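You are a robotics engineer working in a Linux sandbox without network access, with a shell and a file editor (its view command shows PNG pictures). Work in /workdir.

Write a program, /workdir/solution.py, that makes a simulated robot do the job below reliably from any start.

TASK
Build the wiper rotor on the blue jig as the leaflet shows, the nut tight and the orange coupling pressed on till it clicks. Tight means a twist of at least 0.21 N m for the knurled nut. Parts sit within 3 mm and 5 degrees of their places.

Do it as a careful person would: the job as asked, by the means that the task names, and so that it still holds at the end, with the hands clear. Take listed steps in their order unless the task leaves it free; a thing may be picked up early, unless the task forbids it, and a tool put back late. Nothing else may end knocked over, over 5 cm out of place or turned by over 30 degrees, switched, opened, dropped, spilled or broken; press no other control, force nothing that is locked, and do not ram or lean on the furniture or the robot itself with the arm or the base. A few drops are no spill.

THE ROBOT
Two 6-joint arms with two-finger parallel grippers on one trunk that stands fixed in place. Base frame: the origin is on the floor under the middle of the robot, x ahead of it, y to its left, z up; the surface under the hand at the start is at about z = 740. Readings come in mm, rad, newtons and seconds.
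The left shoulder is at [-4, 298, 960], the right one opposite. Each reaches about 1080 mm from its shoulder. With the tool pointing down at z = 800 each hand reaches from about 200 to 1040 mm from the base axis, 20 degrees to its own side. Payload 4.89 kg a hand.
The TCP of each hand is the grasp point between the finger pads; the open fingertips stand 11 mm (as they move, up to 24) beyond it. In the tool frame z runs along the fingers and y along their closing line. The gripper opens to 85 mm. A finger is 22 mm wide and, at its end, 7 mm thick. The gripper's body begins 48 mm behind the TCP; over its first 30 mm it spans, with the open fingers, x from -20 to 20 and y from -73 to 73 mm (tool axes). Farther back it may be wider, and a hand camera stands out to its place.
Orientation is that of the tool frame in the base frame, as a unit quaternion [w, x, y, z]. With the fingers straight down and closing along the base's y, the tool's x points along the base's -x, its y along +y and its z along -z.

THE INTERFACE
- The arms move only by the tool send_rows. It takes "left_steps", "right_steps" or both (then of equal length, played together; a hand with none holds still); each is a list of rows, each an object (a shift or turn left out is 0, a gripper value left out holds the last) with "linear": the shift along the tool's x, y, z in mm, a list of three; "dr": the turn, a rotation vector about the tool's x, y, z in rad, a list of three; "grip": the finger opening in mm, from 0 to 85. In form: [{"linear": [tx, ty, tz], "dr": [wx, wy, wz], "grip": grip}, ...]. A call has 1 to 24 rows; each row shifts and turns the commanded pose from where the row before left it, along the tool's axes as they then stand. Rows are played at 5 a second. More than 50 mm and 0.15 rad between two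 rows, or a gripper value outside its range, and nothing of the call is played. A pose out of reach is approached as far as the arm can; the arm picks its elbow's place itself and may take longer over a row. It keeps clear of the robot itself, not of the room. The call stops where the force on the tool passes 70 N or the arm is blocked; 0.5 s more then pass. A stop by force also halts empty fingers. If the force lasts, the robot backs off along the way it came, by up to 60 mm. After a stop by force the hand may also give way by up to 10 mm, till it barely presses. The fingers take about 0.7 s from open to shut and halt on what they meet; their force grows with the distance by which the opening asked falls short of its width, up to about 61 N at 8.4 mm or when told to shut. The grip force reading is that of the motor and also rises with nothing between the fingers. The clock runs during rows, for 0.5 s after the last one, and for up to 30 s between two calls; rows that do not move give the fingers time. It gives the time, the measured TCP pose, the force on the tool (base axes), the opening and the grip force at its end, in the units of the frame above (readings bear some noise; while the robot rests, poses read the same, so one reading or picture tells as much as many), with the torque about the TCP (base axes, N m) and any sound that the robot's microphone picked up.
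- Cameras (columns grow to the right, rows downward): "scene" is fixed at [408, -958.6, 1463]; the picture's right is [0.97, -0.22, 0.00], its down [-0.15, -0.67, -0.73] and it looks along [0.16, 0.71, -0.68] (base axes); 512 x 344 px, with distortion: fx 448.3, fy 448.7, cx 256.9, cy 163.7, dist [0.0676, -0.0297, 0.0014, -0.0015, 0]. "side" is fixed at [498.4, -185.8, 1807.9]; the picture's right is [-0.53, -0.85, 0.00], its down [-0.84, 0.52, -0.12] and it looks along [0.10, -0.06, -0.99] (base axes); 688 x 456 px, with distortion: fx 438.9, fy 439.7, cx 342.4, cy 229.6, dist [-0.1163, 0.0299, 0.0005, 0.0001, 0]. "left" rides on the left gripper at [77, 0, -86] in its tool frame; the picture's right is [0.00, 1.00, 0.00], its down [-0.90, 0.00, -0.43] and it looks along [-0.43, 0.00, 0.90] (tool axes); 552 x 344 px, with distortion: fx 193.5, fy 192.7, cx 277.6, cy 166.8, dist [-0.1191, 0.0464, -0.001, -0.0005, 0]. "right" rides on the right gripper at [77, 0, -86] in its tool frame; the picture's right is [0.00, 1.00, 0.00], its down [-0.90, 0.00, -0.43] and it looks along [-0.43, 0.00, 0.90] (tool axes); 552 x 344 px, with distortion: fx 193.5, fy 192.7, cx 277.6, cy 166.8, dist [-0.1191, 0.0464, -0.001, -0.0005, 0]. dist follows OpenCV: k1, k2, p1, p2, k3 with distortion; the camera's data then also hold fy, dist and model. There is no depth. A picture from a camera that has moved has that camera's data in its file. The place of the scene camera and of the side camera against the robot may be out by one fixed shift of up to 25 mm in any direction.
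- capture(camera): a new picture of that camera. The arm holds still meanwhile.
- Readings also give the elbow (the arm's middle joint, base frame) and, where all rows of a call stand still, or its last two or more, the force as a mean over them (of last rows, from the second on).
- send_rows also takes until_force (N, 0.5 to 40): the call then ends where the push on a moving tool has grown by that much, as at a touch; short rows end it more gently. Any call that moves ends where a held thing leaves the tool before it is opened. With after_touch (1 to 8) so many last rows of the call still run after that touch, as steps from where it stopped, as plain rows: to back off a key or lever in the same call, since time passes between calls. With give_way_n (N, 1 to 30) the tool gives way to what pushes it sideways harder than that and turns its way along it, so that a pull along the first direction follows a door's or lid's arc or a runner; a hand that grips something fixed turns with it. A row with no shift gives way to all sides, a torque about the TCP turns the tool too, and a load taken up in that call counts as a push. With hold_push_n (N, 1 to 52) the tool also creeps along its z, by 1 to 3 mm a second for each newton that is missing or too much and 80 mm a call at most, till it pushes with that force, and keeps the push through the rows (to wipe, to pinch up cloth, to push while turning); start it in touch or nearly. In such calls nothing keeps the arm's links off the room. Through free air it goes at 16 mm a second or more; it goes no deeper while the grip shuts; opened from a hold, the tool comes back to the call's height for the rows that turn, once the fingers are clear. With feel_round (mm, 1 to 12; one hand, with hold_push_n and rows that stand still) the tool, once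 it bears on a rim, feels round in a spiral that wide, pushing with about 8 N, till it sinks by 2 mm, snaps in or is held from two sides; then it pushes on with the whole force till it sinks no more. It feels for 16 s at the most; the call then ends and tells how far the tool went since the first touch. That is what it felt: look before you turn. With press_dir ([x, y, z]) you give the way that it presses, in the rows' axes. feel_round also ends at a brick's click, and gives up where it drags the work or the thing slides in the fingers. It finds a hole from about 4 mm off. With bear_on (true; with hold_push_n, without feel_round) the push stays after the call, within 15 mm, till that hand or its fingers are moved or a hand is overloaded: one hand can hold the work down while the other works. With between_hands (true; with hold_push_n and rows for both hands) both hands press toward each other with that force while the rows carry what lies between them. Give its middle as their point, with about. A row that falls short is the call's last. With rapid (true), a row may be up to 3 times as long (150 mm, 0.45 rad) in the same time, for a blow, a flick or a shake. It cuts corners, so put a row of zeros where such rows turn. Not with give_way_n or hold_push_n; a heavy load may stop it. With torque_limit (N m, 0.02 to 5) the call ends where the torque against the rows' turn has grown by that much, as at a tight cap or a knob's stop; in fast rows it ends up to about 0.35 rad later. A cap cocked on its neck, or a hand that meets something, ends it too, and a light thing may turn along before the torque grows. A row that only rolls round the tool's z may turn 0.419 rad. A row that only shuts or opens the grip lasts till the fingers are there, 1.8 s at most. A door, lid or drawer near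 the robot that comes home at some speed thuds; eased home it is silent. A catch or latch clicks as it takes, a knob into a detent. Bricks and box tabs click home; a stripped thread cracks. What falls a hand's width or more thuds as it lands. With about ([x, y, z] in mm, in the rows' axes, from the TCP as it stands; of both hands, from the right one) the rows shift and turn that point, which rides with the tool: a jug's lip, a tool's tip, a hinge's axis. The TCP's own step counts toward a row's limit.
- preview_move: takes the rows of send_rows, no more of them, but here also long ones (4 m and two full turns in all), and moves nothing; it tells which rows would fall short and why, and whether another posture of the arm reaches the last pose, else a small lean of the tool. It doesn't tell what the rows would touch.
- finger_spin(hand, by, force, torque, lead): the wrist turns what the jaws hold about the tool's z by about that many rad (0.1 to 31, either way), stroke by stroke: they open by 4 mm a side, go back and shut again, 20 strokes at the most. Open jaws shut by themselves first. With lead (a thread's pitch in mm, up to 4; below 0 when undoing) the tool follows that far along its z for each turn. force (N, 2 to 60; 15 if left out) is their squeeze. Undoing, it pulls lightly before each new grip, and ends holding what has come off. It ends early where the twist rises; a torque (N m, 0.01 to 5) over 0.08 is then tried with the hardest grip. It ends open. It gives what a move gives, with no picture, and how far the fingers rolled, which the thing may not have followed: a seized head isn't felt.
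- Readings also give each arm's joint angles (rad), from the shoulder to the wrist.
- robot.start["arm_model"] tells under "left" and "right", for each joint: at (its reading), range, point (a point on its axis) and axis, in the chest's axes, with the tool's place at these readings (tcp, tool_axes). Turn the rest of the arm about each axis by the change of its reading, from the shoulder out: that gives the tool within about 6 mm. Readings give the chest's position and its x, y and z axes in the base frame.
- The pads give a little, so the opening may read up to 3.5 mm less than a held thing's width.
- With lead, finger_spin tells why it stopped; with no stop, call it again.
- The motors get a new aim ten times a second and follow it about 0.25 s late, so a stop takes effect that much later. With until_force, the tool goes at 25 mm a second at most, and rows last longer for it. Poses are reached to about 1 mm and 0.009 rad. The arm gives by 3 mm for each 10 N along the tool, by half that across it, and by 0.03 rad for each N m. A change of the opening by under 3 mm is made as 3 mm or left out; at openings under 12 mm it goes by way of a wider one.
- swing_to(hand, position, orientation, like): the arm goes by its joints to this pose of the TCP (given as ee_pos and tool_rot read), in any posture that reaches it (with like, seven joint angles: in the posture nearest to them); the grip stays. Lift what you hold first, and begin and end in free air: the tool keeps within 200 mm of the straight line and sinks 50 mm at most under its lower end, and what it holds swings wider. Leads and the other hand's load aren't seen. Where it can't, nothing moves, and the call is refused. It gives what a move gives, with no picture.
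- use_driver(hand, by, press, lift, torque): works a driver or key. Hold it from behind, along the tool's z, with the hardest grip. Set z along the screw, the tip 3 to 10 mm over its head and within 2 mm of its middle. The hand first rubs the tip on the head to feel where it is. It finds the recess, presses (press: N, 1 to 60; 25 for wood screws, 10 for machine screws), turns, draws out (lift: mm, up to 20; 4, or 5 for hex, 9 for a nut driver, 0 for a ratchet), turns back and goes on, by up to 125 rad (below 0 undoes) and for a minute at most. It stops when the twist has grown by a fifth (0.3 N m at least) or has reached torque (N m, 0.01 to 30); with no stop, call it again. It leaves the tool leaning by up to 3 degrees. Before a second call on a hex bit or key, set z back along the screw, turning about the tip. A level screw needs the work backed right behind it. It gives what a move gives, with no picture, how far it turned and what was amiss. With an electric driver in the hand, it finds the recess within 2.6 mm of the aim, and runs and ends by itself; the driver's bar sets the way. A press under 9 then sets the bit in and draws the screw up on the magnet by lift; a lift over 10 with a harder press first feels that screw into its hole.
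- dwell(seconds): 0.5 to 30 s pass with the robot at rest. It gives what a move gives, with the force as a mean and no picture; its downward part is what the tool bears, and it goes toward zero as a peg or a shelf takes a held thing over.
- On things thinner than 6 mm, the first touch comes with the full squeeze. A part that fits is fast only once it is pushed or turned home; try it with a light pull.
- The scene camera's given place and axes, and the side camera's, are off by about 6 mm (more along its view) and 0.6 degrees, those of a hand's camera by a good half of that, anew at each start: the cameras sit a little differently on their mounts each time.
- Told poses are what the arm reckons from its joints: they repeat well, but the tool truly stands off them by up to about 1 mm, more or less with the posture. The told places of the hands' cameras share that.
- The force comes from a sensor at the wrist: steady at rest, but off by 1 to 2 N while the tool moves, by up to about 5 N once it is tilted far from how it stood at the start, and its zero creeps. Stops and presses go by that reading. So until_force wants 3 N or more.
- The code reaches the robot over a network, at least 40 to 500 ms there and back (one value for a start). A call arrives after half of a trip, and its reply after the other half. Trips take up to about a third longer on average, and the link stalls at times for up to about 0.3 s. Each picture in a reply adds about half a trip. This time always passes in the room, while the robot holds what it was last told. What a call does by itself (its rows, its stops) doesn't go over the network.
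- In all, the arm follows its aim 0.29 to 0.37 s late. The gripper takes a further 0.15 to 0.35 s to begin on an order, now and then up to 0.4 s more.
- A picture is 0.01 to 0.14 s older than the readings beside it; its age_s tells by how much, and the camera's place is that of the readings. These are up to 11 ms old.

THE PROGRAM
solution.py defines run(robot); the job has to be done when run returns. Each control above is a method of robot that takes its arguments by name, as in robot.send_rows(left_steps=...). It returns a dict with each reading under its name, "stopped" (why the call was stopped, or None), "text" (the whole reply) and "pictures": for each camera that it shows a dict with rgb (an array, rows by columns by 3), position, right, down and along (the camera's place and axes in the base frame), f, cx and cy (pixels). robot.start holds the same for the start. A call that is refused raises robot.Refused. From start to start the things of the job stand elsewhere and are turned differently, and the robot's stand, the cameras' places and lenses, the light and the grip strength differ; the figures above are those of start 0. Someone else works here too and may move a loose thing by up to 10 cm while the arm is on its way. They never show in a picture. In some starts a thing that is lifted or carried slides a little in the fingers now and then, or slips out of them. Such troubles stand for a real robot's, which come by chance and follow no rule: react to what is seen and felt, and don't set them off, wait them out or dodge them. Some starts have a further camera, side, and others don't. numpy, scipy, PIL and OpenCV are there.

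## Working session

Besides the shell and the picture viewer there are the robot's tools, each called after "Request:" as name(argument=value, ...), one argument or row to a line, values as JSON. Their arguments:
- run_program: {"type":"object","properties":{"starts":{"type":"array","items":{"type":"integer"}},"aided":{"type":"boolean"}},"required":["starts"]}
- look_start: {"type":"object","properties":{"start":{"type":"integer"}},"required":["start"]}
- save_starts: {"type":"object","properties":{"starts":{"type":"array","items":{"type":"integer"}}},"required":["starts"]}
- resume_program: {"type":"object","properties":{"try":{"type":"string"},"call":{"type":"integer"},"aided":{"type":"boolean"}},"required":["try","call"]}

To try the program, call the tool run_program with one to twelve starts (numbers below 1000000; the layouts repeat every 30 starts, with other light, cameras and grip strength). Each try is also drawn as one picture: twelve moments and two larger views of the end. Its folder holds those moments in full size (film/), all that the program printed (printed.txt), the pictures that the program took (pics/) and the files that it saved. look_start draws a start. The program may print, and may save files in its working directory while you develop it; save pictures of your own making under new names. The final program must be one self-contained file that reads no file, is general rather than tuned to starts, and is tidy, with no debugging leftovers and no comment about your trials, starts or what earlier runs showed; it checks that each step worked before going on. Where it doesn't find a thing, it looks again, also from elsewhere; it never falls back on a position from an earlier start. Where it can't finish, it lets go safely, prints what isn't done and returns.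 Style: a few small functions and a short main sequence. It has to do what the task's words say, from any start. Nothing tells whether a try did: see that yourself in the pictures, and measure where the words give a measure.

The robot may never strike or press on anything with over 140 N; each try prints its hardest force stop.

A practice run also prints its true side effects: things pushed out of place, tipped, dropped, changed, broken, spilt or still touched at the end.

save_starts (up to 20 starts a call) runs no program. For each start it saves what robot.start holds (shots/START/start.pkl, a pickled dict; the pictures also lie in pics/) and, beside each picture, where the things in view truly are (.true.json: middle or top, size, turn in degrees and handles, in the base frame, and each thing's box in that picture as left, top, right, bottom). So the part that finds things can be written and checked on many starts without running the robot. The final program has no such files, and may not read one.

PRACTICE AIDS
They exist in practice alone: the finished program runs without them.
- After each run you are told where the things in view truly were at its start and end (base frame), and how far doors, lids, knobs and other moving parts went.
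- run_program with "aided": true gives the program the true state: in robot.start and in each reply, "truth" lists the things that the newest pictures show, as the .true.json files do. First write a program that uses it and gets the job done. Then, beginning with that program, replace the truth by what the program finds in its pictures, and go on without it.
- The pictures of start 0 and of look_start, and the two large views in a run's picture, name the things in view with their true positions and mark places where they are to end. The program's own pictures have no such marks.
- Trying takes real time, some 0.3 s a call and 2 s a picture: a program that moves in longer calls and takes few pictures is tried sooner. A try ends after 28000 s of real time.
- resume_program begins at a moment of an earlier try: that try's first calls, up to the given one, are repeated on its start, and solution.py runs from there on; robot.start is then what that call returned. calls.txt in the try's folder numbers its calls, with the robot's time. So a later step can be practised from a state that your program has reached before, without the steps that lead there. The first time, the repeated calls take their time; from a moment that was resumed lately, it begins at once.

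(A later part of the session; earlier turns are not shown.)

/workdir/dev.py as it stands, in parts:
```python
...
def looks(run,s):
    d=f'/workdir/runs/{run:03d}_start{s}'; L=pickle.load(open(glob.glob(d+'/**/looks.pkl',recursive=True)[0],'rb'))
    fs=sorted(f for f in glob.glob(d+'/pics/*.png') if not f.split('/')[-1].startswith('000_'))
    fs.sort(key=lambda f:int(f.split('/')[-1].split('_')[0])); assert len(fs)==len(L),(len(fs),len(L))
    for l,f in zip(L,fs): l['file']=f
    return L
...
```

Request:
run_program(
  starts=[0,1,6,9,13,26],
  aided=true,
)

```text
start 0: the program ran to its end; ended at 904 s after 631 calls; force stops 0; side effects: none; picture: runs/016_start0/film.png
truly, at the start (base frame, mm): rotor shaft middle [556.0, -111.0, 832.0], turned 154.0 degrees; guide rod middle [865.0, -205.0, 811.0], turned -90.0 degrees; thrust bush middle [862.0, -370.0, 746.0], turned -103.0 degrees; wiper roller middle [657.0, -133.0, 756.0], turned -4.0 degrees; wiper roller middle [564.0, -588.0, 756.0], turned -176.0 degrees; wiper roller middle [541.0, -500.0, 756.0], turned -165.0 degrees; guide rod middle [865.0, -250.0, 811.0], turned -90.0 degrees; thrust bush middle [516.0, -373.0, 746.0], turned -72.0 degrees; wiper roller middle [472.0, -321.0, 756.0], turned 108.0 degrees; wiper roller middle [871.0, -461.0, 756.0], turned 50.0 degrees; wiper roller middle [722.0, -484.0, 756.0], turned -118.0 degrees; guide rod middle [865.0, -295.0, 811.0], turned -90.0 degrees; thrust bush middle [798.0, -336.0, 746.0], turned 141.0 degrees; wiper roller middle [805.0, -415.0, 756.0], turned -14.0 degrees; wiper roller middle [618.0, -354.0, 756.0], turned -91.0 degrees; wiper roller middle [543.0, -308.0, 756.0], turned 1.0 degrees
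truly, at the end (base frame, mm): rotor shaft middle [719.0, -259.0, 842.0], turned 150.0 degrees; guide rod middle [702.0, -208.0, 821.0], turned -120.0 degrees; thrust bush middle [701.0, -207.0, 772.0], turned 61.0 degrees; wiper roller middle [773.0, -249.0, 794.0], turned 6.0 degrees; wiper roller middle [702.0, -290.0, 858.0], turned -123.0 degrees; wiper roller middle [702.0, -208.0, 858.0], turned -161.0 degrees; guide rod middle [773.0, -249.0, 821.0], turned -90.0 degrees; thrust bush middle [701.0, -291.0, 772.0], turned -168.0 degrees; wiper roller middle [701.0, -207.0, 826.0], turned -162.0 degrees; wiper roller middle [774.0, -249.0, 858.0], turned 65.0 degrees; wiper roller middle [701.0, -291.0, 826.0], turned 174.0 degrees; guide rod middle [701.0, -290.0, 821.0], turned -67.0 degrees; thrust bush middle [774.0, -249.0, 772.0], turned 69.0 degrees; wiper roller middle [774.0, -249.0, 826.0], turned 15.0 degrees; wiper roller middle [701.0, -208.0, 794.0], turned 19.0 degrees; wiper roller middle [701.0, -290.0, 794.0], turned -97.0 degrees
the disc slipped out of the fingers; looking again
the disc is no longer where it was; looking again
the disc is no longer where it was; looking again
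the disc is no longer where it was; looking again
Stopped: the disc is no longer where it was.  Not done: disc, nut, coupling

start 1: the program ran to its end; ended at 27 s after 16 calls; force stops 0; side effects: none; picture: runs/016_start1/film.png
truly, at the start (base frame, mm): rotor shaft middle [545.0, 0.0, 832.0], turned -20.0 degrees; guide rod middle [765.0, -155.0, 811.0], turned -90.0 degrees; thrust bush middle [539.0, -239.0, 746.0], turned 179.0 degrees; wiper roller middle [535.0, -302.0, 756.0], turned -115.0 degrees; wiper roller middle [589.0, -526.0, 756.0], turned -166.0 degrees; wiper roller middle [580.0, -350.0, 756.0], turned 150.0 degrees; guide rod middle [765.0, -200.0, 811.0], turned -90.0 degrees; thrust bush middle [678.0, -358.0, 746.0], turned -62.0 degrees; wiper roller middle [714.0, -236.0, 756.0], turned -59.0 degrees; wiper roller middle [619.0, -411.0, 756.0], turned 83.0 degrees; wiper roller middle [453.0, -213.0, 756.0], turned -165.0 degrees; guide rod middle [765.0, -245.0, 811.0], turned -90.0 degrees; thrust bush middle [496.0, -418.0, 746.0], turned -158.0 degrees; wiper roller middle [493.0, -504.0, 756.0], turned 7.0 degrees; wiper roller middle [368.0, -422.0, 756.0], turned -169.0 degrees; wiper roller middle [617.0, -294.0, 756.0], turned 163.0 degrees
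truly, at the end (base frame, mm): rotor shaft middle [545.0, 0.0, 832.0], turned -20.0 degrees; guide rod middle [765.0, -155.0, 811.0], turned -90.0 degrees; thrust bush middle [539.0, -239.0, 746.0], turned 179.0 degrees; wiper roller middle [535.0, -302.0, 756.0], turned -115.0 degrees; wiper roller middle [589.0, -526.0, 756.0], turned -166.0 degrees; wiper roller middle [580.0, -350.0, 756.0], turned 150.0 degrees; guide rod middle [765.0, -200.0, 811.0], turned -90.0 degrees; thrust bush middle [678.0, -358.0, 746.0], turned -62.0 degrees; wiper roller middle [714.0, -236.0, 756.0], turned -59.0 degrees; wiper roller middle [619.0, -411.0, 756.0], turned 83.0 degrees; wiper roller middle [453.0, -213.0, 756.0], turned -165.0 degrees; guide rod middle [765.0, -245.0, 811.0], turned -90.0 degrees; thrust bush middle [496.0, -418.0, 746.0], turned -158.0 degrees; wiper roller middle [493.0, -504.0, 756.0], turned 7.0 degrees; wiper roller middle [368.0, -422.0, 756.0], turned -169.0 degrees; wiper roller middle [617.0, -294.0, 756.0], turned 163.0 degrees
Stopped: the rack of rods was not found.  Not done: shaft, rod, rod, rod, bush, bush, bush, roller, roller, roller, roller, roller, roller, roller, roller, roller, spider, disc, nut, coupling

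start 6: the program ran to its end; ended at 343 s after 233 calls; force stops 0; side effects: rotor rod is still touched; picture: runs/016_start6/film.png
truly, at the start (base frame, mm): rotor shaft middle [644.0, -103.0, 832.0], turned -60.0 degrees; guide rod middle [965.0, -155.0, 811.0], turned -90.0 degrees; thrust bush middle [833.0, -311.0, 746.0], turned -92.0 degrees; wiper roller middle [1021.0, -498.0, 756.0], turned -78.0 degrees; wiper roller middle [771.0, -545.0, 756.0], turned -142.0 degrees; wiper roller middle [955.0, -392.0, 756.0], turned 49.0 degrees; guide rod middle [965.0, -200.0, 811.0], turned -90.0 degrees; thrust bush middle [894.0, -345.0, 746.0], turned 158.0 degrees; wiper roller middle [820.0, -488.0, 756.0], turned -36.0 degrees; wiper roller middle [918.0, -261.0, 756.0], turned -166.0 degrees; wiper roller middle [823.0, -352.0, 756.0], turned 76.0 degrees; guide rod middle [965.0, -245.0, 811.0], turned -90.0 degrees; thrust bush middle [909.0, -151.0, 746.0], turned 79.0 degrees; wiper roller middle [705.0, -225.0, 756.0], turned -117.0 degrees; wiper roller middle [614.0, -473.0, 756.0], turned -4.0 degrees; wiper roller middle [833.0, -423.0, 756.0], turned -67.0 degrees
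truly, at the end (base frame, mm): rotor shaft middle [837.0, -200.0, 842.0], turned -91.0 degrees; guide rod middle [801.0, -159.0, 823.0], turned -101.0 degrees; thrust bush middle [833.0, -311.0, 746.0], turned -92.0 degrees; wiper roller middle [906.0, -514.0, 756.0], turned -78.0 degrees; wiper roller middle [771.0, -545.0, 756.0], turned -142.0 degrees; wiper roller middle [911.0, -419.0, 756.0], turned 49.0 degrees; guide rod middle [873.0, -201.0, 821.0], turned 15.0 degrees; thrust bush middle [894.0, -345.0, 746.0], turned 158.0 degrees; wiper roller middle [820.0, -488.0, 756.0], turned -36.0 degrees; wiper roller middle [753.0, -329.0, 756.0], turned -166.0 degrees; wiper roller middle [823.0, -352.0, 756.0], turned 76.0 degrees; guide rod middle [965.0, -245.0, 811.0], turned -90.0 degrees; thrust bush middle [757.0, -29.0, 746.0], turned 123.0 degrees; wiper roller middle [705.0, -225.0, 756.0], turned -117.0 degrees; wiper roller middle [614.0, -473.0, 756.0], turned -4.0 degrees; wiper roller middle [833.0, -423.0, 756.0], turned -67.0 degrees
Stopped: the rod does not go into its place.  Not done: rod, rod, bush, bush, bush, roller, roller, roller, roller, roller, roller, roller, roller, roller, spider, disc, nut, coupling

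start 9: the program ran to its end; ended at 1064 s after 628 calls; force stops 0; side effects: none; picture: runs/016_start9/film.png
truly, at the start (base frame, mm): rotor shaft middle [567.0, -50.0, 832.0], turned 124.0 degrees; guide rod middle [815.0, -155.0, 811.0], turned -90.0 degrees; thrust bush middle [767.0, -198.0, 746.0], turned 120.0 degrees; wiper roller middle [742.0, -348.0, 756.0], turned 11.0 degrees; wiper roller middle [681.0, -364.0, 756.0], turned 109.0 degrees; wiper roller middle [622.0, -351.0, 756.0], turned -63.0 degrees; guide rod middle [815.0, -200.0, 811.0], turned -90.0 degrees; thrust bush middle [650.0, -295.0, 746.0], turned 132.0 degrees; wiper roller middle [754.0, -476.0, 756.0], turned -106.0 degrees; wiper roller middle [847.0, -579.0, 756.0], turned 167.0 degrees; wiper roller middle [731.0, -300.0, 756.0], turned -18.0 degrees; guide rod middle [815.0, -245.0, 811.0], turned -90.0 degrees; thrust bush middle [640.0, -424.0, 746.0], turned 37.0 degrees; wiper roller middle [823.0, -358.0, 756.0], turned 124.0 degrees; wiper roller middle [642.0, -546.0, 756.0], turned 122.0 degrees; wiper roller middle [583.0, -537.0, 756.0], turned 111.0 degrees
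truly, at the end (base frame, mm): rotor shaft middle [669.0, -210.0, 842.0], turned 149.0 degrees; guide rod middle [652.0, -158.0, 821.0], turned -121.0 degrees; thrust bush middle [651.0, -157.0, 772.0], turned -145.0 degrees; wiper roller middle [724.0, -200.0, 826.0], turned 38.0 degrees; wiper roller middle [651.0, -240.0, 794.0], turned 14.0 degrees; wiper roller middle [652.0, -157.0, 794.0], turned 44.0 degrees; guide rod middle [723.0, -200.0, 821.0], turned -90.0 degrees; thrust bush middle [724.0, -201.0, 772.0], turned 59.0 degrees; wiper roller middle [650.0, -241.0, 826.0], turned -173.0 degrees; wiper roller middle [614.0, -183.0, 762.0], turned -114.0 degrees; wiper roller middle [724.0, -201.0, 794.0], turned -82.0 degrees; guide rod middle [651.0, -241.0, 821.0], turned -65.0 degrees; thrust bush middle [651.0, -241.0, 772.0], turned -67.0 degrees; wiper roller middle [652.0, -157.0, 826.0], turned -147.0 degrees; wiper roller middle [724.0, -200.0, 858.0], turned 150.0 degrees; wiper roller middle [652.0, -158.0, 858.0], turned 117.0 degrees
Stopped: the hand did not get to its place.  Not done: coupling

start 13: the program ran to its end; ended at 827 s after 617 calls; force stops 0; side effects: rotor spider is still touched; picture: runs/016_start13/film.png
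truly, at the start (base frame, mm): rotor shaft middle [425.0, -97.0, 832.0], turned -117.0 degrees; guide rod middle [815.0, -155.0, 811.0], turned -90.0 degrees; thrust bush middle [750.0, -435.0, 746.0], turned 75.0 degrees; wiper roller middle [634.0, -116.0, 756.0], turned 88.0 degrees; wiper roller middle [685.0, -378.0, 756.0], turned -16.0 degrees; wiper roller middle [808.0, -398.0, 756.0], turned -107.0 degrees; guide rod middle [815.0, -200.0, 811.0], turned -90.0 degrees; thrust bush middle [768.0, -208.0, 746.0], turned -20.0 degrees; wiper roller middle [631.0, -477.0, 756.0], turned 161.0 degrees; wiper roller middle [748.0, -329.0, 756.0], turned -177.0 degrees; wiper roller middle [534.0, -480.0, 756.0], turned 79.0 degrees; guide rod middle [815.0, -245.0, 811.0], turned -90.0 degrees; thrust bush middle [763.0, -369.0, 746.0], turned 165.0 degrees; wiper roller middle [433.0, -284.0, 756.0], turned 107.0 degrees; wiper roller middle [721.0, -623.0, 756.0], turned -126.0 degrees; wiper roller middle [710.0, -515.0, 756.0], turned 77.0 degrees
truly, at the end (base frame, mm): rotor shaft middle [689.0, -200.0, 842.0], turned -90.0 degrees; guide rod middle [652.0, -158.0, 822.0], turned -123.0 degrees; thrust bush middle [652.0, -241.0, 772.0], turned -10.0 degrees; wiper roller middle [725.0, -199.0, 794.0], turned 127.0 degrees; wiper roller middle [652.0, -242.0, 794.0], turned -116.0 degrees; wiper roller middle [726.0, -199.0, 826.0], turned -78.0 degrees; guide rod middle [725.0, -200.0, 821.0], turned -90.0 degrees; thrust bush middle [724.0, -199.0, 772.0], turned 5.0 degrees; wiper roller middle [653.0, -242.0, 826.0], turned 101.0 degrees; wiper roller middle [652.0, -157.0, 795.0], turned -78.0 degrees; wiper roller middle [653.0, -159.0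, 859.0], turned 80.0 degrees; guide rod middle [652.0, -242.0, 821.0], turned -67.0 degrees; thrust bush middle [652.0, -158.0, 773.0], turned -68.0 degrees; wiper roller middle [653.0, -157.0, 827.0], turned -171.0 degrees; wiper roller middle [653.0, -242.0, 858.0], turned -73.0 degrees; wiper roller middle [726.0, -199.0, 858.0], turned 107.0 degrees
the disc is no longer where it was; looking again
Stopped: the spider does not go into its place.  Not done: spider, disc, nut, coupling

start 26: the program ran to its end; ended at 277 s after 151 calls; force stops 0; side effects: none; picture: runs/016_start26/film.png
truly, at the start (base frame, mm): rotor shaft middle [671.0, -45.0, 832.0], turned -74.0 degrees; guide rod middle [965.0, -155.0, 811.0], turned -90.0 degrees; thrust bush middle [718.0, -177.0, 746.0], turned -74.0 degrees; wiper roller middle [921.0, -293.0, 756.0], turned 108.0 degrees; wiper roller middle [666.0, -386.0, 756.0], turned -126.0 degrees; wiper roller middle [677.0, -507.0, 756.0], turned 94.0 degrees; guide rod middle [965.0, -200.0, 811.0], turned -90.0 degrees; thrust bush middle [919.0, -201.0, 746.0], turned -48.0 degrees; wiper roller middle [865.0, -618.0, 756.0], turned 110.0 degrees; wiper roller middle [795.0, -347.0, 756.0], turned 157.0 degrees; wiper roller middle [849.0, -319.0, 756.0], turned -139.0 degrees; guide rod middle [965.0, -245.0, 811.0], turned -90.0 degrees; thrust bush middle [664.0, -182.0, 746.0], turned 50.0 degrees; wiper roller middle [639.0, -306.0, 756.0], turned 153.0 degrees; wiper roller middle [972.0, -436.0, 756.0], turned 157.0 degrees; wiper roller middle [867.0, -375.0, 756.0], turned -118.0 degrees
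truly, at the end (base frame, mm): rotor shaft middle [671.0, -45.0, 832.0], turned -74.0 degrees; guide rod middle [965.0, -155.0, 811.0], turned -90.0 degrees; thrust bush middle [718.0, -177.0, 746.0], turned -74.0 degrees; wiper roller middle [731.0, -436.0, 756.0], turned 46.0 degrees; wiper roller middle [666.0, -386.0, 756.0], turned -126.0 degrees; wiper roller middle [677.0, -507.0, 756.0], turned 94.0 degrees; guide rod middle [965.0, -200.0, 811.0], turned -90.0 degrees; thrust bush middle [801.0, -425.0, 746.0], turned -52.0 degrees; wiper roller middle [865.0, -618.0, 756.0], turned 110.0 degrees; wiper roller middle [795.0, -347.0, 756.0], turned 157.0 degrees; wiper roller middle [849.0, -319.0, 756.0], turned -139.0 degrees; guide rod middle [965.0, -245.0, 811.0], turned -90.0 degrees; thrust bush middle [664.0, -182.0, 746.0], turned 50.0 degrees; wiper roller middle [639.0, -306.0, 756.0], turned 153.0 degrees; wiper roller middle [897.0, -545.0, 756.0], turned 149.0 degrees; wiper roller middle [867.0, -375.0, 756.0], turned -118.0 degrees
the bush slipped out of the fingers; looking again
the roller slipped out of the fingers; looking again
Stopped: neither hand can get at the disc.  Not done: shaft, rod, rod, rod, bush, bush, bush, roller, roller, roller, roller, roller, roller, roller, roller, roller, spider, disc, nut, coupling
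```

```bash
cd /workdir; ls runs/016_start0 ; for s in 0 26 9 13 6; do echo == $s; grep -n -B7 -A1 -E "LOST|width changed" runs/016_start$s/log.txt | cut -c1-230 | grep -v -E "tip |in place|STEP|star|found" | head -24; done
```

```text
calls.txt
film
film.png
log.txt
looks.pkl
pics
printed.txt
solution.py
== 0
69-#249 hover roller [655.35, -132.94] [-1.71, 0.41] 0.87 yaw 7.5 tilt 0
70-#252 gripped [655.7, -133.2, 781.4] [0.35, -0.26, -0.6] 23.7 60.7 [0.1, 0.0, 0.4]
71-#254 present roller 22.5 10.17
72:#256     width changed 23.7 23.1
73-#260 lowered [771.28, -248.42, 873.9] aim [771.96, -248.31] 874.0
--
170-#546 hover disc [827.93, -61.55] [-1.63, -0.2] 0.61 yaw 15.0 tilt 0
171-#549 gripped [828.7, -61.2, 769.4] [0.77, 0.35, 0.4] 27.3 61.1 [-0.9, 0.3, 2.1]
172-#551 present disc 0.0 13.0
173:#552     width changed 27.3 0.0
174-#552     right [828.0, -62.2, 985.3] F [0.1, 0.3, 0.0] w 0.0 ['heard: thud'] stopped in row 4 (right hand): the held thing left the tool
175:#552 LOST the disc slipped out of the fingers
176-#568 rods rod [ 848.4 -247.5] yaw 0.0 sc 0.32 rod [ 848.4 -216.5] yaw 0.0 sc 0.39 rod [ 878.8 -308.5] yaw 0.0 sc 0.41
180-#572 hover disc [807.36, 145.58] [0.3, -1.57] 0.29 yaw 30.0 tilt 18
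181:#572 LOST the disc is no longer where it was
182-#589 rods rod [ 848.4 -256.7] yaw 0.0 sc 0.29 rod [ 850.6 -213.3] yaw 0.0 sc 0.39 rod [ 878.8 -308.9] yaw 0.0 sc 0.42
186-#593 hover disc [808.17, 146.47] [1.11, -0.69] 0.34 yaw 30.0 tilt 18
187:#593 LOST the disc is no longer where it was
188-#610 rods rod [ 849.  -242.1] yaw 0.0 sc 0.30 rod [ 849.6 -214.9] yaw 0.0 sc 0.39 rod [ 878.  -308.7] yaw 0.0 sc 0.42
192-#614 hover disc [807.0, 145.95] [-0.06, -1.21] 0.28 yaw 30.0 tilt 18
193:#614 LOST the disc is no longer where it was
194-#631 rods rod [ 849.  -242.3] yaw 0.0 sc 0.32 rod [ 849.6 -214.5] yaw 0.0 sc 0.40 rod [ 878.8 -309.5] yaw 0.0 sc 0.40
== 26
6-#31 jig [ 824.  -199.3] yaw 0.1 sc 0.00 rack [ 963.  -199.3] yaw 0.0 sc 0.00 leaflet [1020.  -208.3] yaw 1.0 sc 0.89
7-#35 hover bush [916.05, -200.3] [-2.03, -0.47] 0.49 yaw 0.0 tilt 18
8-#38 gripped [916.1, -200.6, 772.5] [0.86, -0.3, 0.39] 17.6 66.8 [0.1, -1.0, 1.5]
9-#39     right [915.5, -200.5, 811.8] F [0.3, -0.8, -0.2] w 0.0 [] stopped in row 4 (right hand): the held thing left the tool
10:#39 LOST the bush slipped out of the fingers
11-#56 rods rod [ 963.2 -199.3] yaw 0.0 sc 0.67 rod [ 966.2 -153.5] yaw 0.0 sc 0.73 rod [ 964.8 -244.1] yaw 0.0 sc 0.74
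--
16-#63 gripped [915.1, -203.4, 771.4] [0.57, -0.3, -0.71] 17.2 66.7 [0.6, -0.7, 0.8]
17-#65 put down bush [ 799.  -424.3] yaw -7.5 sc 0.00
18-#70     right [798.4, -424.7, 771.5] F [0.2, -1.1, 1.7] w 17.2 [] stopped in row 10 (right hand): TOUCH
19-#70 lowered [799.19, -424.72, 739.39] aim [799.03, -424.28] 736.0
20-#77 hover roller [919.24, -292.06] [-0.78, -0.28] 0.75 yaw 0.0 tilt 10
21-#80 gripped [915.9, -291.4, 783.3] [-0.22, 0.66, -0.34] 23.2 67.0 [0.4, 0.0, 1.0]
22-#82 put down roller [ 909.  -329.3] yaw 0.0 sc 0.00
23:#83     width changed 23.2 0.0
24-#83     right [916.4, -291.6, 946.4] F [0.4, 0.2, 0.2] w 0.0 [] stopped in row 4 (right hand): the held thing left the tool
25:#83 LOST the roller slipped out of the fingers
26-#100 rods rod [ 965.4 -199.5] yaw 0.0 sc 0.70 rod [ 965.8 -153.9] yaw 0.0 sc 0.71 rod [ 963.8 -244.3] yaw 0.0 sc 0.74
== 9
== 13
6-#31 jig [ 674.2 -199.4] yaw 0.1 sc 0.00 rack [ 813.2 -199.4] yaw 0.0 sc 0.00 leaflet [ 876.2 -199.4] yaw 0.0 sc 0.91
7-#35 hover bush [763.87, -208.19] [-3.32, -0.44] 0.5 yaw -7.5 tilt 18
8-#38 gripped [763.0, -208.0, 771.7] [-0.07, 0.09, -0.41] 17.6 48.2 [1.8, -0.9, 0.3]
9-#40 put down bush [734.2 -54.4] yaw 22.5 sc 0.00
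10-#45     right [733.9, -55.3, 771.8] F [1.8, -0.3, 0.9] w 17.6 [] stopped in row 10 (right hand): TOUCH
11-#45 lowered [734.74, -55.13, 739.69] aim [734.17, -54.38] 736.0
12-#52 hover disc [867.67, 94.49] [2.99, -0.62] 0.1 yaw 30.0 tilt 18
13:#52 LOST the disc is no longer where it was
14-#69 rods rod [ 814.8 -200.8] yaw 0.0 sc 0.68 rod [ 815.6 -155. ] yaw 0.0 sc 0.68 rod [ 814.8 -245. ] yaw 0.0 sc 0.71
== 6
```

```bash
cd /workdir && cat > t13.py <<'EOF'
from dev import *
def track(run,s,names,lo,hi):
    last={}
    for l in looks(run,s):
        if lo<=l['call']<=hi:
            cur={(t['name'],tuple(t['centre']),t.get('tilt')) for t in l['truth'] or [] if any(n in t['name'] for n in names)}
            new=[c for c in cur if c not in last]; last.update({c:1 for c in cur})
            if new and l['call']>lo+15: print(s,l['call'],l['tag'] and l['tag'][:2],l['pos'],new)
track(16,26,['roller','bush'],0,200)
track(16,0,['disc'],0,700)
track(16,9,['roller'],380,700)
EOF
python3 t13.py | cut -c1-260; tail -22 runs/016_start26/log.txt | cut -c1-200; sed -n '78,86p' runs/016_start26/calls.txt | tr '\n' ';'
```

```text
26 44 ('survey',) [ 755.3   69.4 1004.2] [('thrust bush', (918.0, -203.0, 746.0), 0)]
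26 65 ('lifted', 'bush') [ 914.7 -203.5  812.2] [('thrust bush', (918.0, -204.0, 787.0), 0)]
26 69 ('over', 'bush') [ 797.6 -424.4  812.2] [('thrust bush', (801.0, -425.0, 787.0), 0)]
26 77 ('hover', 'roller') [ 916.9 -291.8  823.2] [('thrust bush', (801.0, -425.0, 746.0), 0)]
26 82 ('lifted', 'roller') [ 916.1 -291.7  824.1] [('wiper roller', (922.0, -292.0, 797.0), 1)]
26 88 ('survey',) [ 755.5   68.8 1004.4] [('wiper roller', (945.0, -304.0, 756.0), 0)]
26 109 ('lifted', 'roller') [ 940.4 -306.5  823.2] [('wiper roller', (944.0, -303.0, 795.0), 0)]
26 113 ('over', 'roller') [ 726.  -433.7  823.6] [('wiper roller', (731.0, -436.0, 796.0), 0)]
26 121 ('hover', 'roller') [ 966.5 -436.2  823.9] [('wiper roller', (731.0, -436.0, 756.0), 0)]
26 126 ('lifted', 'roller') [ 966.7 -435.   822.9] [('wiper roller', (972.0, -436.0, 795.0), 0)]
26 130 ('over', 'roller') [ 891.1 -543.4  823.7] [('wiper roller', (896.0, -545.0, 795.0), 0)]
26 138 ('hover', 'spider') [847.3 -56.6 815. ] [('wiper roller', (897.0, -545.0, 756.0), 0)]
9 404 ('lifted', 'roller') [ 752.9 -475.6  822.9] [('wiper roller', (754.0, -476.0, 796.0), 1)]
9 408 ('over', 'roller') [ 650.2 -239.7  937.9] [('wiper roller', (651.0, -241.0, 911.0), 0)]
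9 413 ('threaded', 'roller') [ 651.6 -240.5  852.5] [('wiper roller', (652.0, -242.0, 826.0), 0)]
9 434 ('lifted', 'roller') [ 641.1 -545.3  821.9] [('wiper roller', (642.0, -546.0, 796.0), 1)]
9 438 ('over', 'roller') [ 723.  -198.2  938.4] [('wiper roller', (725.0, -198.0, 912.0), 0)]
9 443 ('threaded', 'roller') [ 723.2 -199.1  884.1] [('wiper roller', (725.0, -199.0, 858.0), 0), ('wiper roller', (724.0, -199.0, 826.0), 0)]
9 464 ('lifted', 'roller') [ 581.7 -534.7  821.8] [('wiper roller', (584.0, -536.0, 796.0), 0)]
9 468 ('over', 'roller') [ 649.6 -154.   937.3] [('wiper roller', (652.0, -155.0, 913.0), 0)]
9 473 ('threaded', 'roller') [ 650.9 -157.8  883.4] [('wiper roller', (651.0, -157.0, 826.0), 0), ('wiper roller', (651.0, -157.0, 794.0), 0), ('wiper roller', (653.0, -159.0, 858.0), 0)]
9 479 ('inspect', 'roller') [ 752.3 -114.4  984.5] [('wiper roller', (652.0, -158.0, 858.0), 0)]
9 494 ('lifted', 'roller') [ 845.2 -577.9  821.8] [('wiper roller', (847.0, -579.0, 796.0), 1)]
9 498 ('over', 'roller') [ 655.4 -228.   938.1] [('wiper roller', (658.0, -227.0, 913.0), 0)]
9 503 ('threaded', 'roller') [ 650.8 -241.   911.1] [('wiper roller', (650.0, -250.0, 826.0), 7), ('wiper roller', (650.0, -245.0, 795.0), 7), ('wiper roller', (653.0, -240.0, 885.0), 0)]
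9 509 ('inspect', 'roller') [ 751.9 -113.4  984.1] [('wiper roller', (650.0, -248.0, 826.0), 4), ('wiper roller', (650.0, -244.0, 794.0), 4), ('wiper roller', (614.0, -183.0, 762.0), 90)]
9 548 ('inspect', 'spider') [ 751.5 -114.1  985.1] [('wiper roller', (725.0, -199.0, 826.0), 0), ('wiper roller', (652.0, -157.0, 794.0), 0), ('wiper roller', (652.0, -242.0, 794.0), 0), ('wiper roller', (652.0, -243.0, 826.0), 0), ('wiper roller', (652.0, -15
9 603 ('inspect', 'nut') [ 751.8 -113.5  984.6] [('wiper roller', (724.0, -201.0, 794.0), 0), ('wiper roller', (650.0, -241.0, 826.0), 0), ('wiper roller', (652.0, -157.0, 826.0), 0), ('wiper roller', (724.0, -200.0, 826.0), 0), ('wiper roller', (651.0, -240.0
#83     right [916.4, -291.6, 946.4] F [0.4, 0.2, 0.2] w 0.0 [] stopped in row 4 (right hand): the held thing left the tool
#83 LOST the roller slipped out of the fingers
#100 rods rod [ 965.4 -199.5] yaw 0.0 sc 0.70 rod [ 965.8 -153.9] yaw 0.0 sc 0.71 rod [ 963.8 -244.3] yaw 0.0 sc 0.74
#100 star [658.67, -48.07] 0.7900000214576721 0.63
#100 star [849.98, -55.68] 0.7400000095367432 0.19
#100 found bush [ 716.2 -176.4] yaw 0.0 sc 0.52 roller [ 848.  -318.8] yaw 0.0 sc 0.97 rod [ 965.4 -199.5] yaw 0.0 sc 0.70 spider [850.  -55.7] yaw 112.7 sc 0.74 rod [ 963.8 -244.3] yaw 0.0 sc 0.74 ro
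#104 hover roller [942.6, -304.04] [0.07, -0.25] 0.83 yaw 45.0 tilt 10
#107 gripped [940.2, -306.4, 784.0] [-0.19, -0.15, 0.36] 23.9 66.8 [-0.1, 0.2, 1.5]
#109 put down roller [ 729.  -434.3] yaw -60.0 sc 0.00
#114     right [726.5, -434.0, 784.1] F [0.9, -0.3, 1.0] w 23.9 [] stopped in row 10 (right hand): TOUCH
#114 lowered [729.55, -434.96, 740.47] aim [729.03, -434.28] 736.0
#121 hover roller [969.89, -435.13] [0.37, 0.65] 0.94 yaw -7.5 tilt 10
#124 gripped [966.8, -434.8, 784.1] [0.0, -0.07, 0.46] 23.2 66.9 [0.2, -0.2, 1.4]
#126 put down roller [ 894.  -544.3] yaw -7.5 sc 0.00
#131     right [891.7, -543.4, 784.0] F [0.6, -0.7, 2.2] w 23.2 [] stopped in row 10 (right hand): TOUCH
#131 lowered [894.68, -544.25, 740.36] aim [894.03, -544.28] 736.0
#138 hover spider [849.63, -56.34] [-0.35, -0.66] 0.78 yaw 15.0 tilt 10
#141 gripped [846.5, -57.4, 775.5] [-0.11, -0.25, 0.36] 29.5 66.3 [-0.9, 0.0, 2.2]
#143 put down spider [774.   50.7] yaw 120.2 sc 0.00
#148     right [771.6, 50.1, 775.4] F [-0.4, 0.1, -1.4] w 29.5 [] stopped in row 10 (right hand): TOUCH
#148 lowered [774.54, 51.23, 740.27] aim [774.03, 50.72] 736.0
#151 STOPPED neither hand can get at the disc
78 146.3 s send_rows;79 149.0 s send_rows;80 151.2 s send_rows;81 153.0 s send_rows;82 153.3 s capture;83 155.8 s send_rows;84 157.0 s send_rows;85 158.2 s send_rows;86 160.8 s send_rows;
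```

```bash
cd /workdir && wc -l src/*.py && cat src/1_arm.py
```

```text
  177 src/1_arm.py
  260 src/2_view.py
  124 src/3_find.py
  123 src/4_bench.py
  176 src/5_handle.py
  147 src/6_steps.py
   35 src/7_debug.py
 1042 total
"""Builds the wiper rotor on the blue jig.  Lengths are mm in the base frame, angles degrees."""
from collections import Counter
from dataclasses import dataclass

import cv2
import numpy as np
from scipy.ndimage import gaussian_filter1d
from scipy.optimize import least_squares
from scipy.spatial.transform import Rotation

TABLE = 740.0
JIG_TOP = TABLE + 10
TRAVEL = TABLE + 245            # TCP height at which a held small part clears the rotor
CAMERA = np.array([77.0, 0.0, -86.0])
UP = np.array([0.0, 0.0, 1.0])


class Trouble(Exception):
    """A step did not work as it should."""


class Lost(Trouble):
    """A part is not where it was thought to be."""


def heading(angle):
    return np.stack([np.cos(np.radians(angle)), np.sin(np.radians(angle))], axis=-1)


def at(xy, z):
    return np.array([xy[0], xy[1], z], float)


def about_z(angle):
    return Rotation.from_euler("z", angle, degrees=True).as_matrix()


def tool_axes(yaw, tilt=0.0):
    """Fingers down with the camera looking toward `yaw`; `tilt` leans the fingers that way too."""
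    return about_z(yaw) @ Rotation.from_euler("y", 180 - tilt, degrees=True).as_matrix()


# ---------------------------------------------------------------- arms

class Arm:
    def __init__(self, robot, side):
        self.robot, self.side = robot, side
        self.base = np.array(robot.start["arm_model"][side]["point"][0]) + robot.start["chest position"]
        self.mount = np.zeros(6)    # correction of the camera's told pose
        self.seats = []             # the camera's told pose in the tool frame, at each picture
        self.held = None            # the Grasp on the part in the hand
        self.read(robot.start)

    def read(self, reply):
        w, x, y, z = reply[self.side + "_tool_rot"]
        self.reply = reply
        self.pos = self.aim = np.array(reply[self.side + "_ee_pos"], float)
        self.axes = self.aim_axes = Rotation.from_quat([x, y, z, w]).as_matrix()
        self.width = reply[self.side + "_grip_width"]
        self.force = np.array(reply[self.side + "_ft_force"], float)
        yaw = np.degrees(np.arctan2(-self.axes[0, 1], self.axes[1, 1]))
        self.yaw = self.unwound(self.pos, yaw)
        self.tilt = np.degrees(np.arctan2(self.axes[:2, 2] @ heading(yaw), -self.axes[2, 2]))
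        return reply

    def bearing(self, pos):
        """Direction of the arm's plane when the wrist is over `pos`."""
        d = np.asarray(pos)[:2] - self.base[:2]
        offset = np.arcsin(min(134 / np.hypot(*d), 1)) * (1 if self.side == "left" else -1)
        return np.degrees(np.arctan2(d[1], d[0]) + offset)

    def unwound(self, pos, yaw):
        """The turn of `yaw` that lies within the wrist's range at `pos`."""
        bearing = self.bearing(pos)
        return bearing + (yaw - bearing + 180) % 360 - 180

    def wrist(self, pos, yaw, tilt):
        """Points along the wrist's links with the hand at a pose, or None where that is out of reach."""
        fingers = tool_axes(yaw, tilt)[:, 2]
        middle = pos - 242 * fingers
        bearing = self.bearing(middle)
        lean = np.arctan2(fingers[:2] @ heading(bearing), -fingers[2])
        bend = middle - 100 * at(np.cos(lean) * heading(bearing), np.sin(lean))
        stretch = np.hypot((bend - self.base)[:2] @ heading(bearing), bend[2] - self.base[2])
        if not 150 < stretch < 803 or abs((yaw - bearing + 180) % 360 - 180) > 160:
            return None
        forearm = bend + at(170 * heading(bearing + (90 if self.side == "left" else -90)), 0)
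        return np.vstack([np.linspace(middle, bend, 4), np.linspace(bend, forearm, 6)])

    def reaches(self, pos, yaw, tilt=0.0):
        return self.wrist(pos, yaw, tilt) is not None

    def send(self, rows, **options):
        reply = self.read(self.robot.send_rows(**{self.side + "_steps": rows}, **options))
        log(self, rows, options)  # DBG
        if self.held and self.width < KINDS[self.held.name].width - 4:
            name, self.held = self.held.name, None
            raise Lost(f"the {name} slipped out of the fingers")
        return reply

    def rows_to(self, pos, yaw, tilt, step):
        turn = abs(yaw - self.yaw) + abs(tilt - self.tilt)
        count = int(max(np.linalg.norm(pos - self.aim) / step, turn / 7.5)) + 1
        rows, axes = [], self.aim_axes
        for s in np.arange(1, count + 1) / count:
            then = tool_axes(self.yaw + s * (yaw - self.yaw), self.tilt + s * (tilt - self.tilt))
            rows.append({"linear": (axes.T @ (pos - self.aim) / count).tolist(),
                         "dr": Rotation.from_matrix(axes.T @ then).as_rotvec().tolist()})
            axes = then
        return rows

    def move(self, pos, yaw=None, tilt=None, step=45.0, **options):
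        """Goes straight to a pose; returns why the move was stopped, or None."""
        pos = np.asarray(pos, float)
        yaw = self.yaw if yaw is None else self.unwound(pos, yaw)
        tilt = self.tilt if tilt is None else tilt
        rows = self.rows_to(pos, yaw, tilt, step)
        for first in range(0, len(rows), 24):
            if self.send(rows[first:first + 24], **options)["stopped"]:
                return self.reply["stopped"]
        if np.linalg.norm(self.pos - pos) < 3:
            lag = Rotation.from_matrix(self.axes.T @ tool_axes(yaw, tilt)).as_rotvec()
            self.aim = (self.pos + pos) / 2
            self.aim_axes = self.axes @ Rotation.from_rotvec(lag / 2).as_matrix()
            self.yaw, self.tilt = yaw, tilt
        return None

    def go(self, pos, yaw=None, tilt=None, step=45.0):
        """A move through free air."""
        why = self.move(pos, yaw, tilt, step)
        if why or np.linalg.norm(self.pos - pos) > 6:
            raise Trouble(why or "the hand did not get to its place")

    def rise(self, z=TRAVEL):
        if self.pos[2] < z - 2:
            self.go(at(self.aim, z))

    def travel(self, pos, yaw, tilt=0.0, height=TRAVEL):
        """Up, across and down to a pose."""
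        self.rise(height)
        self.go(at(pos, max(height, pos[2])), yaw, tilt)
        if pos[2] < height:
            self.go(pos, yaw, tilt)

    def feel(self, pos, force=6.0):
        """Moves slowly toward `pos`; tells whether something was touched on the way."""
        return self.move(pos, step=4.5, until_force=force) is not None

    def grip(self, width):
        kept = self.aim, self.aim_axes, self.yaw, self.tilt
        self.send([{"grip": float(width)}, {}, {}])
        self.aim, self.aim_axes, self.yaw, self.tilt = kept

    def look(self):
        reply = self.robot.capture(camera=self.side)
        view = View(reply["pictures"][self.side], self.mount)
        log_look(self, reply)  # DBG
        self.seats.append(self.axes.T @ np.column_stack([view.told_eye - self.pos, view.told_axes]))
        return view

    def from_hand(self, views, tilt=0.0):
        """What stays the same in the views, with the TCP as the origin and the tool at yaw 0."""
        eye, right, down, along = (tool_axes(0, tilt) @ np.mean(self.seats, axis=0)).T
        rgb = np.median([view.picture["rgb"] for view in views], axis=0)
        return View(dict(views[0].picture, rgb=rgb, position=eye, right=right, down=down, along=along), self.mount)

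    def look_from(self, eye, yaw, tilt=0.0):
        """Takes a picture with the camera at `eye`, or as near to it as the arm reaches."""
        pos = eye - tool_axes(yaw, tilt) @ CAMERA
        inward = at(self.base - pos, 0)
        for _ in range(40):
            if self.reaches(pos, yaw, tilt):
                break
            pos = pos + inward * (0.015 if np.linalg.norm(inward) > 500 else -0.03)
        self.rise()
        self.go(pos, yaw, tilt)
        return self.look()
```

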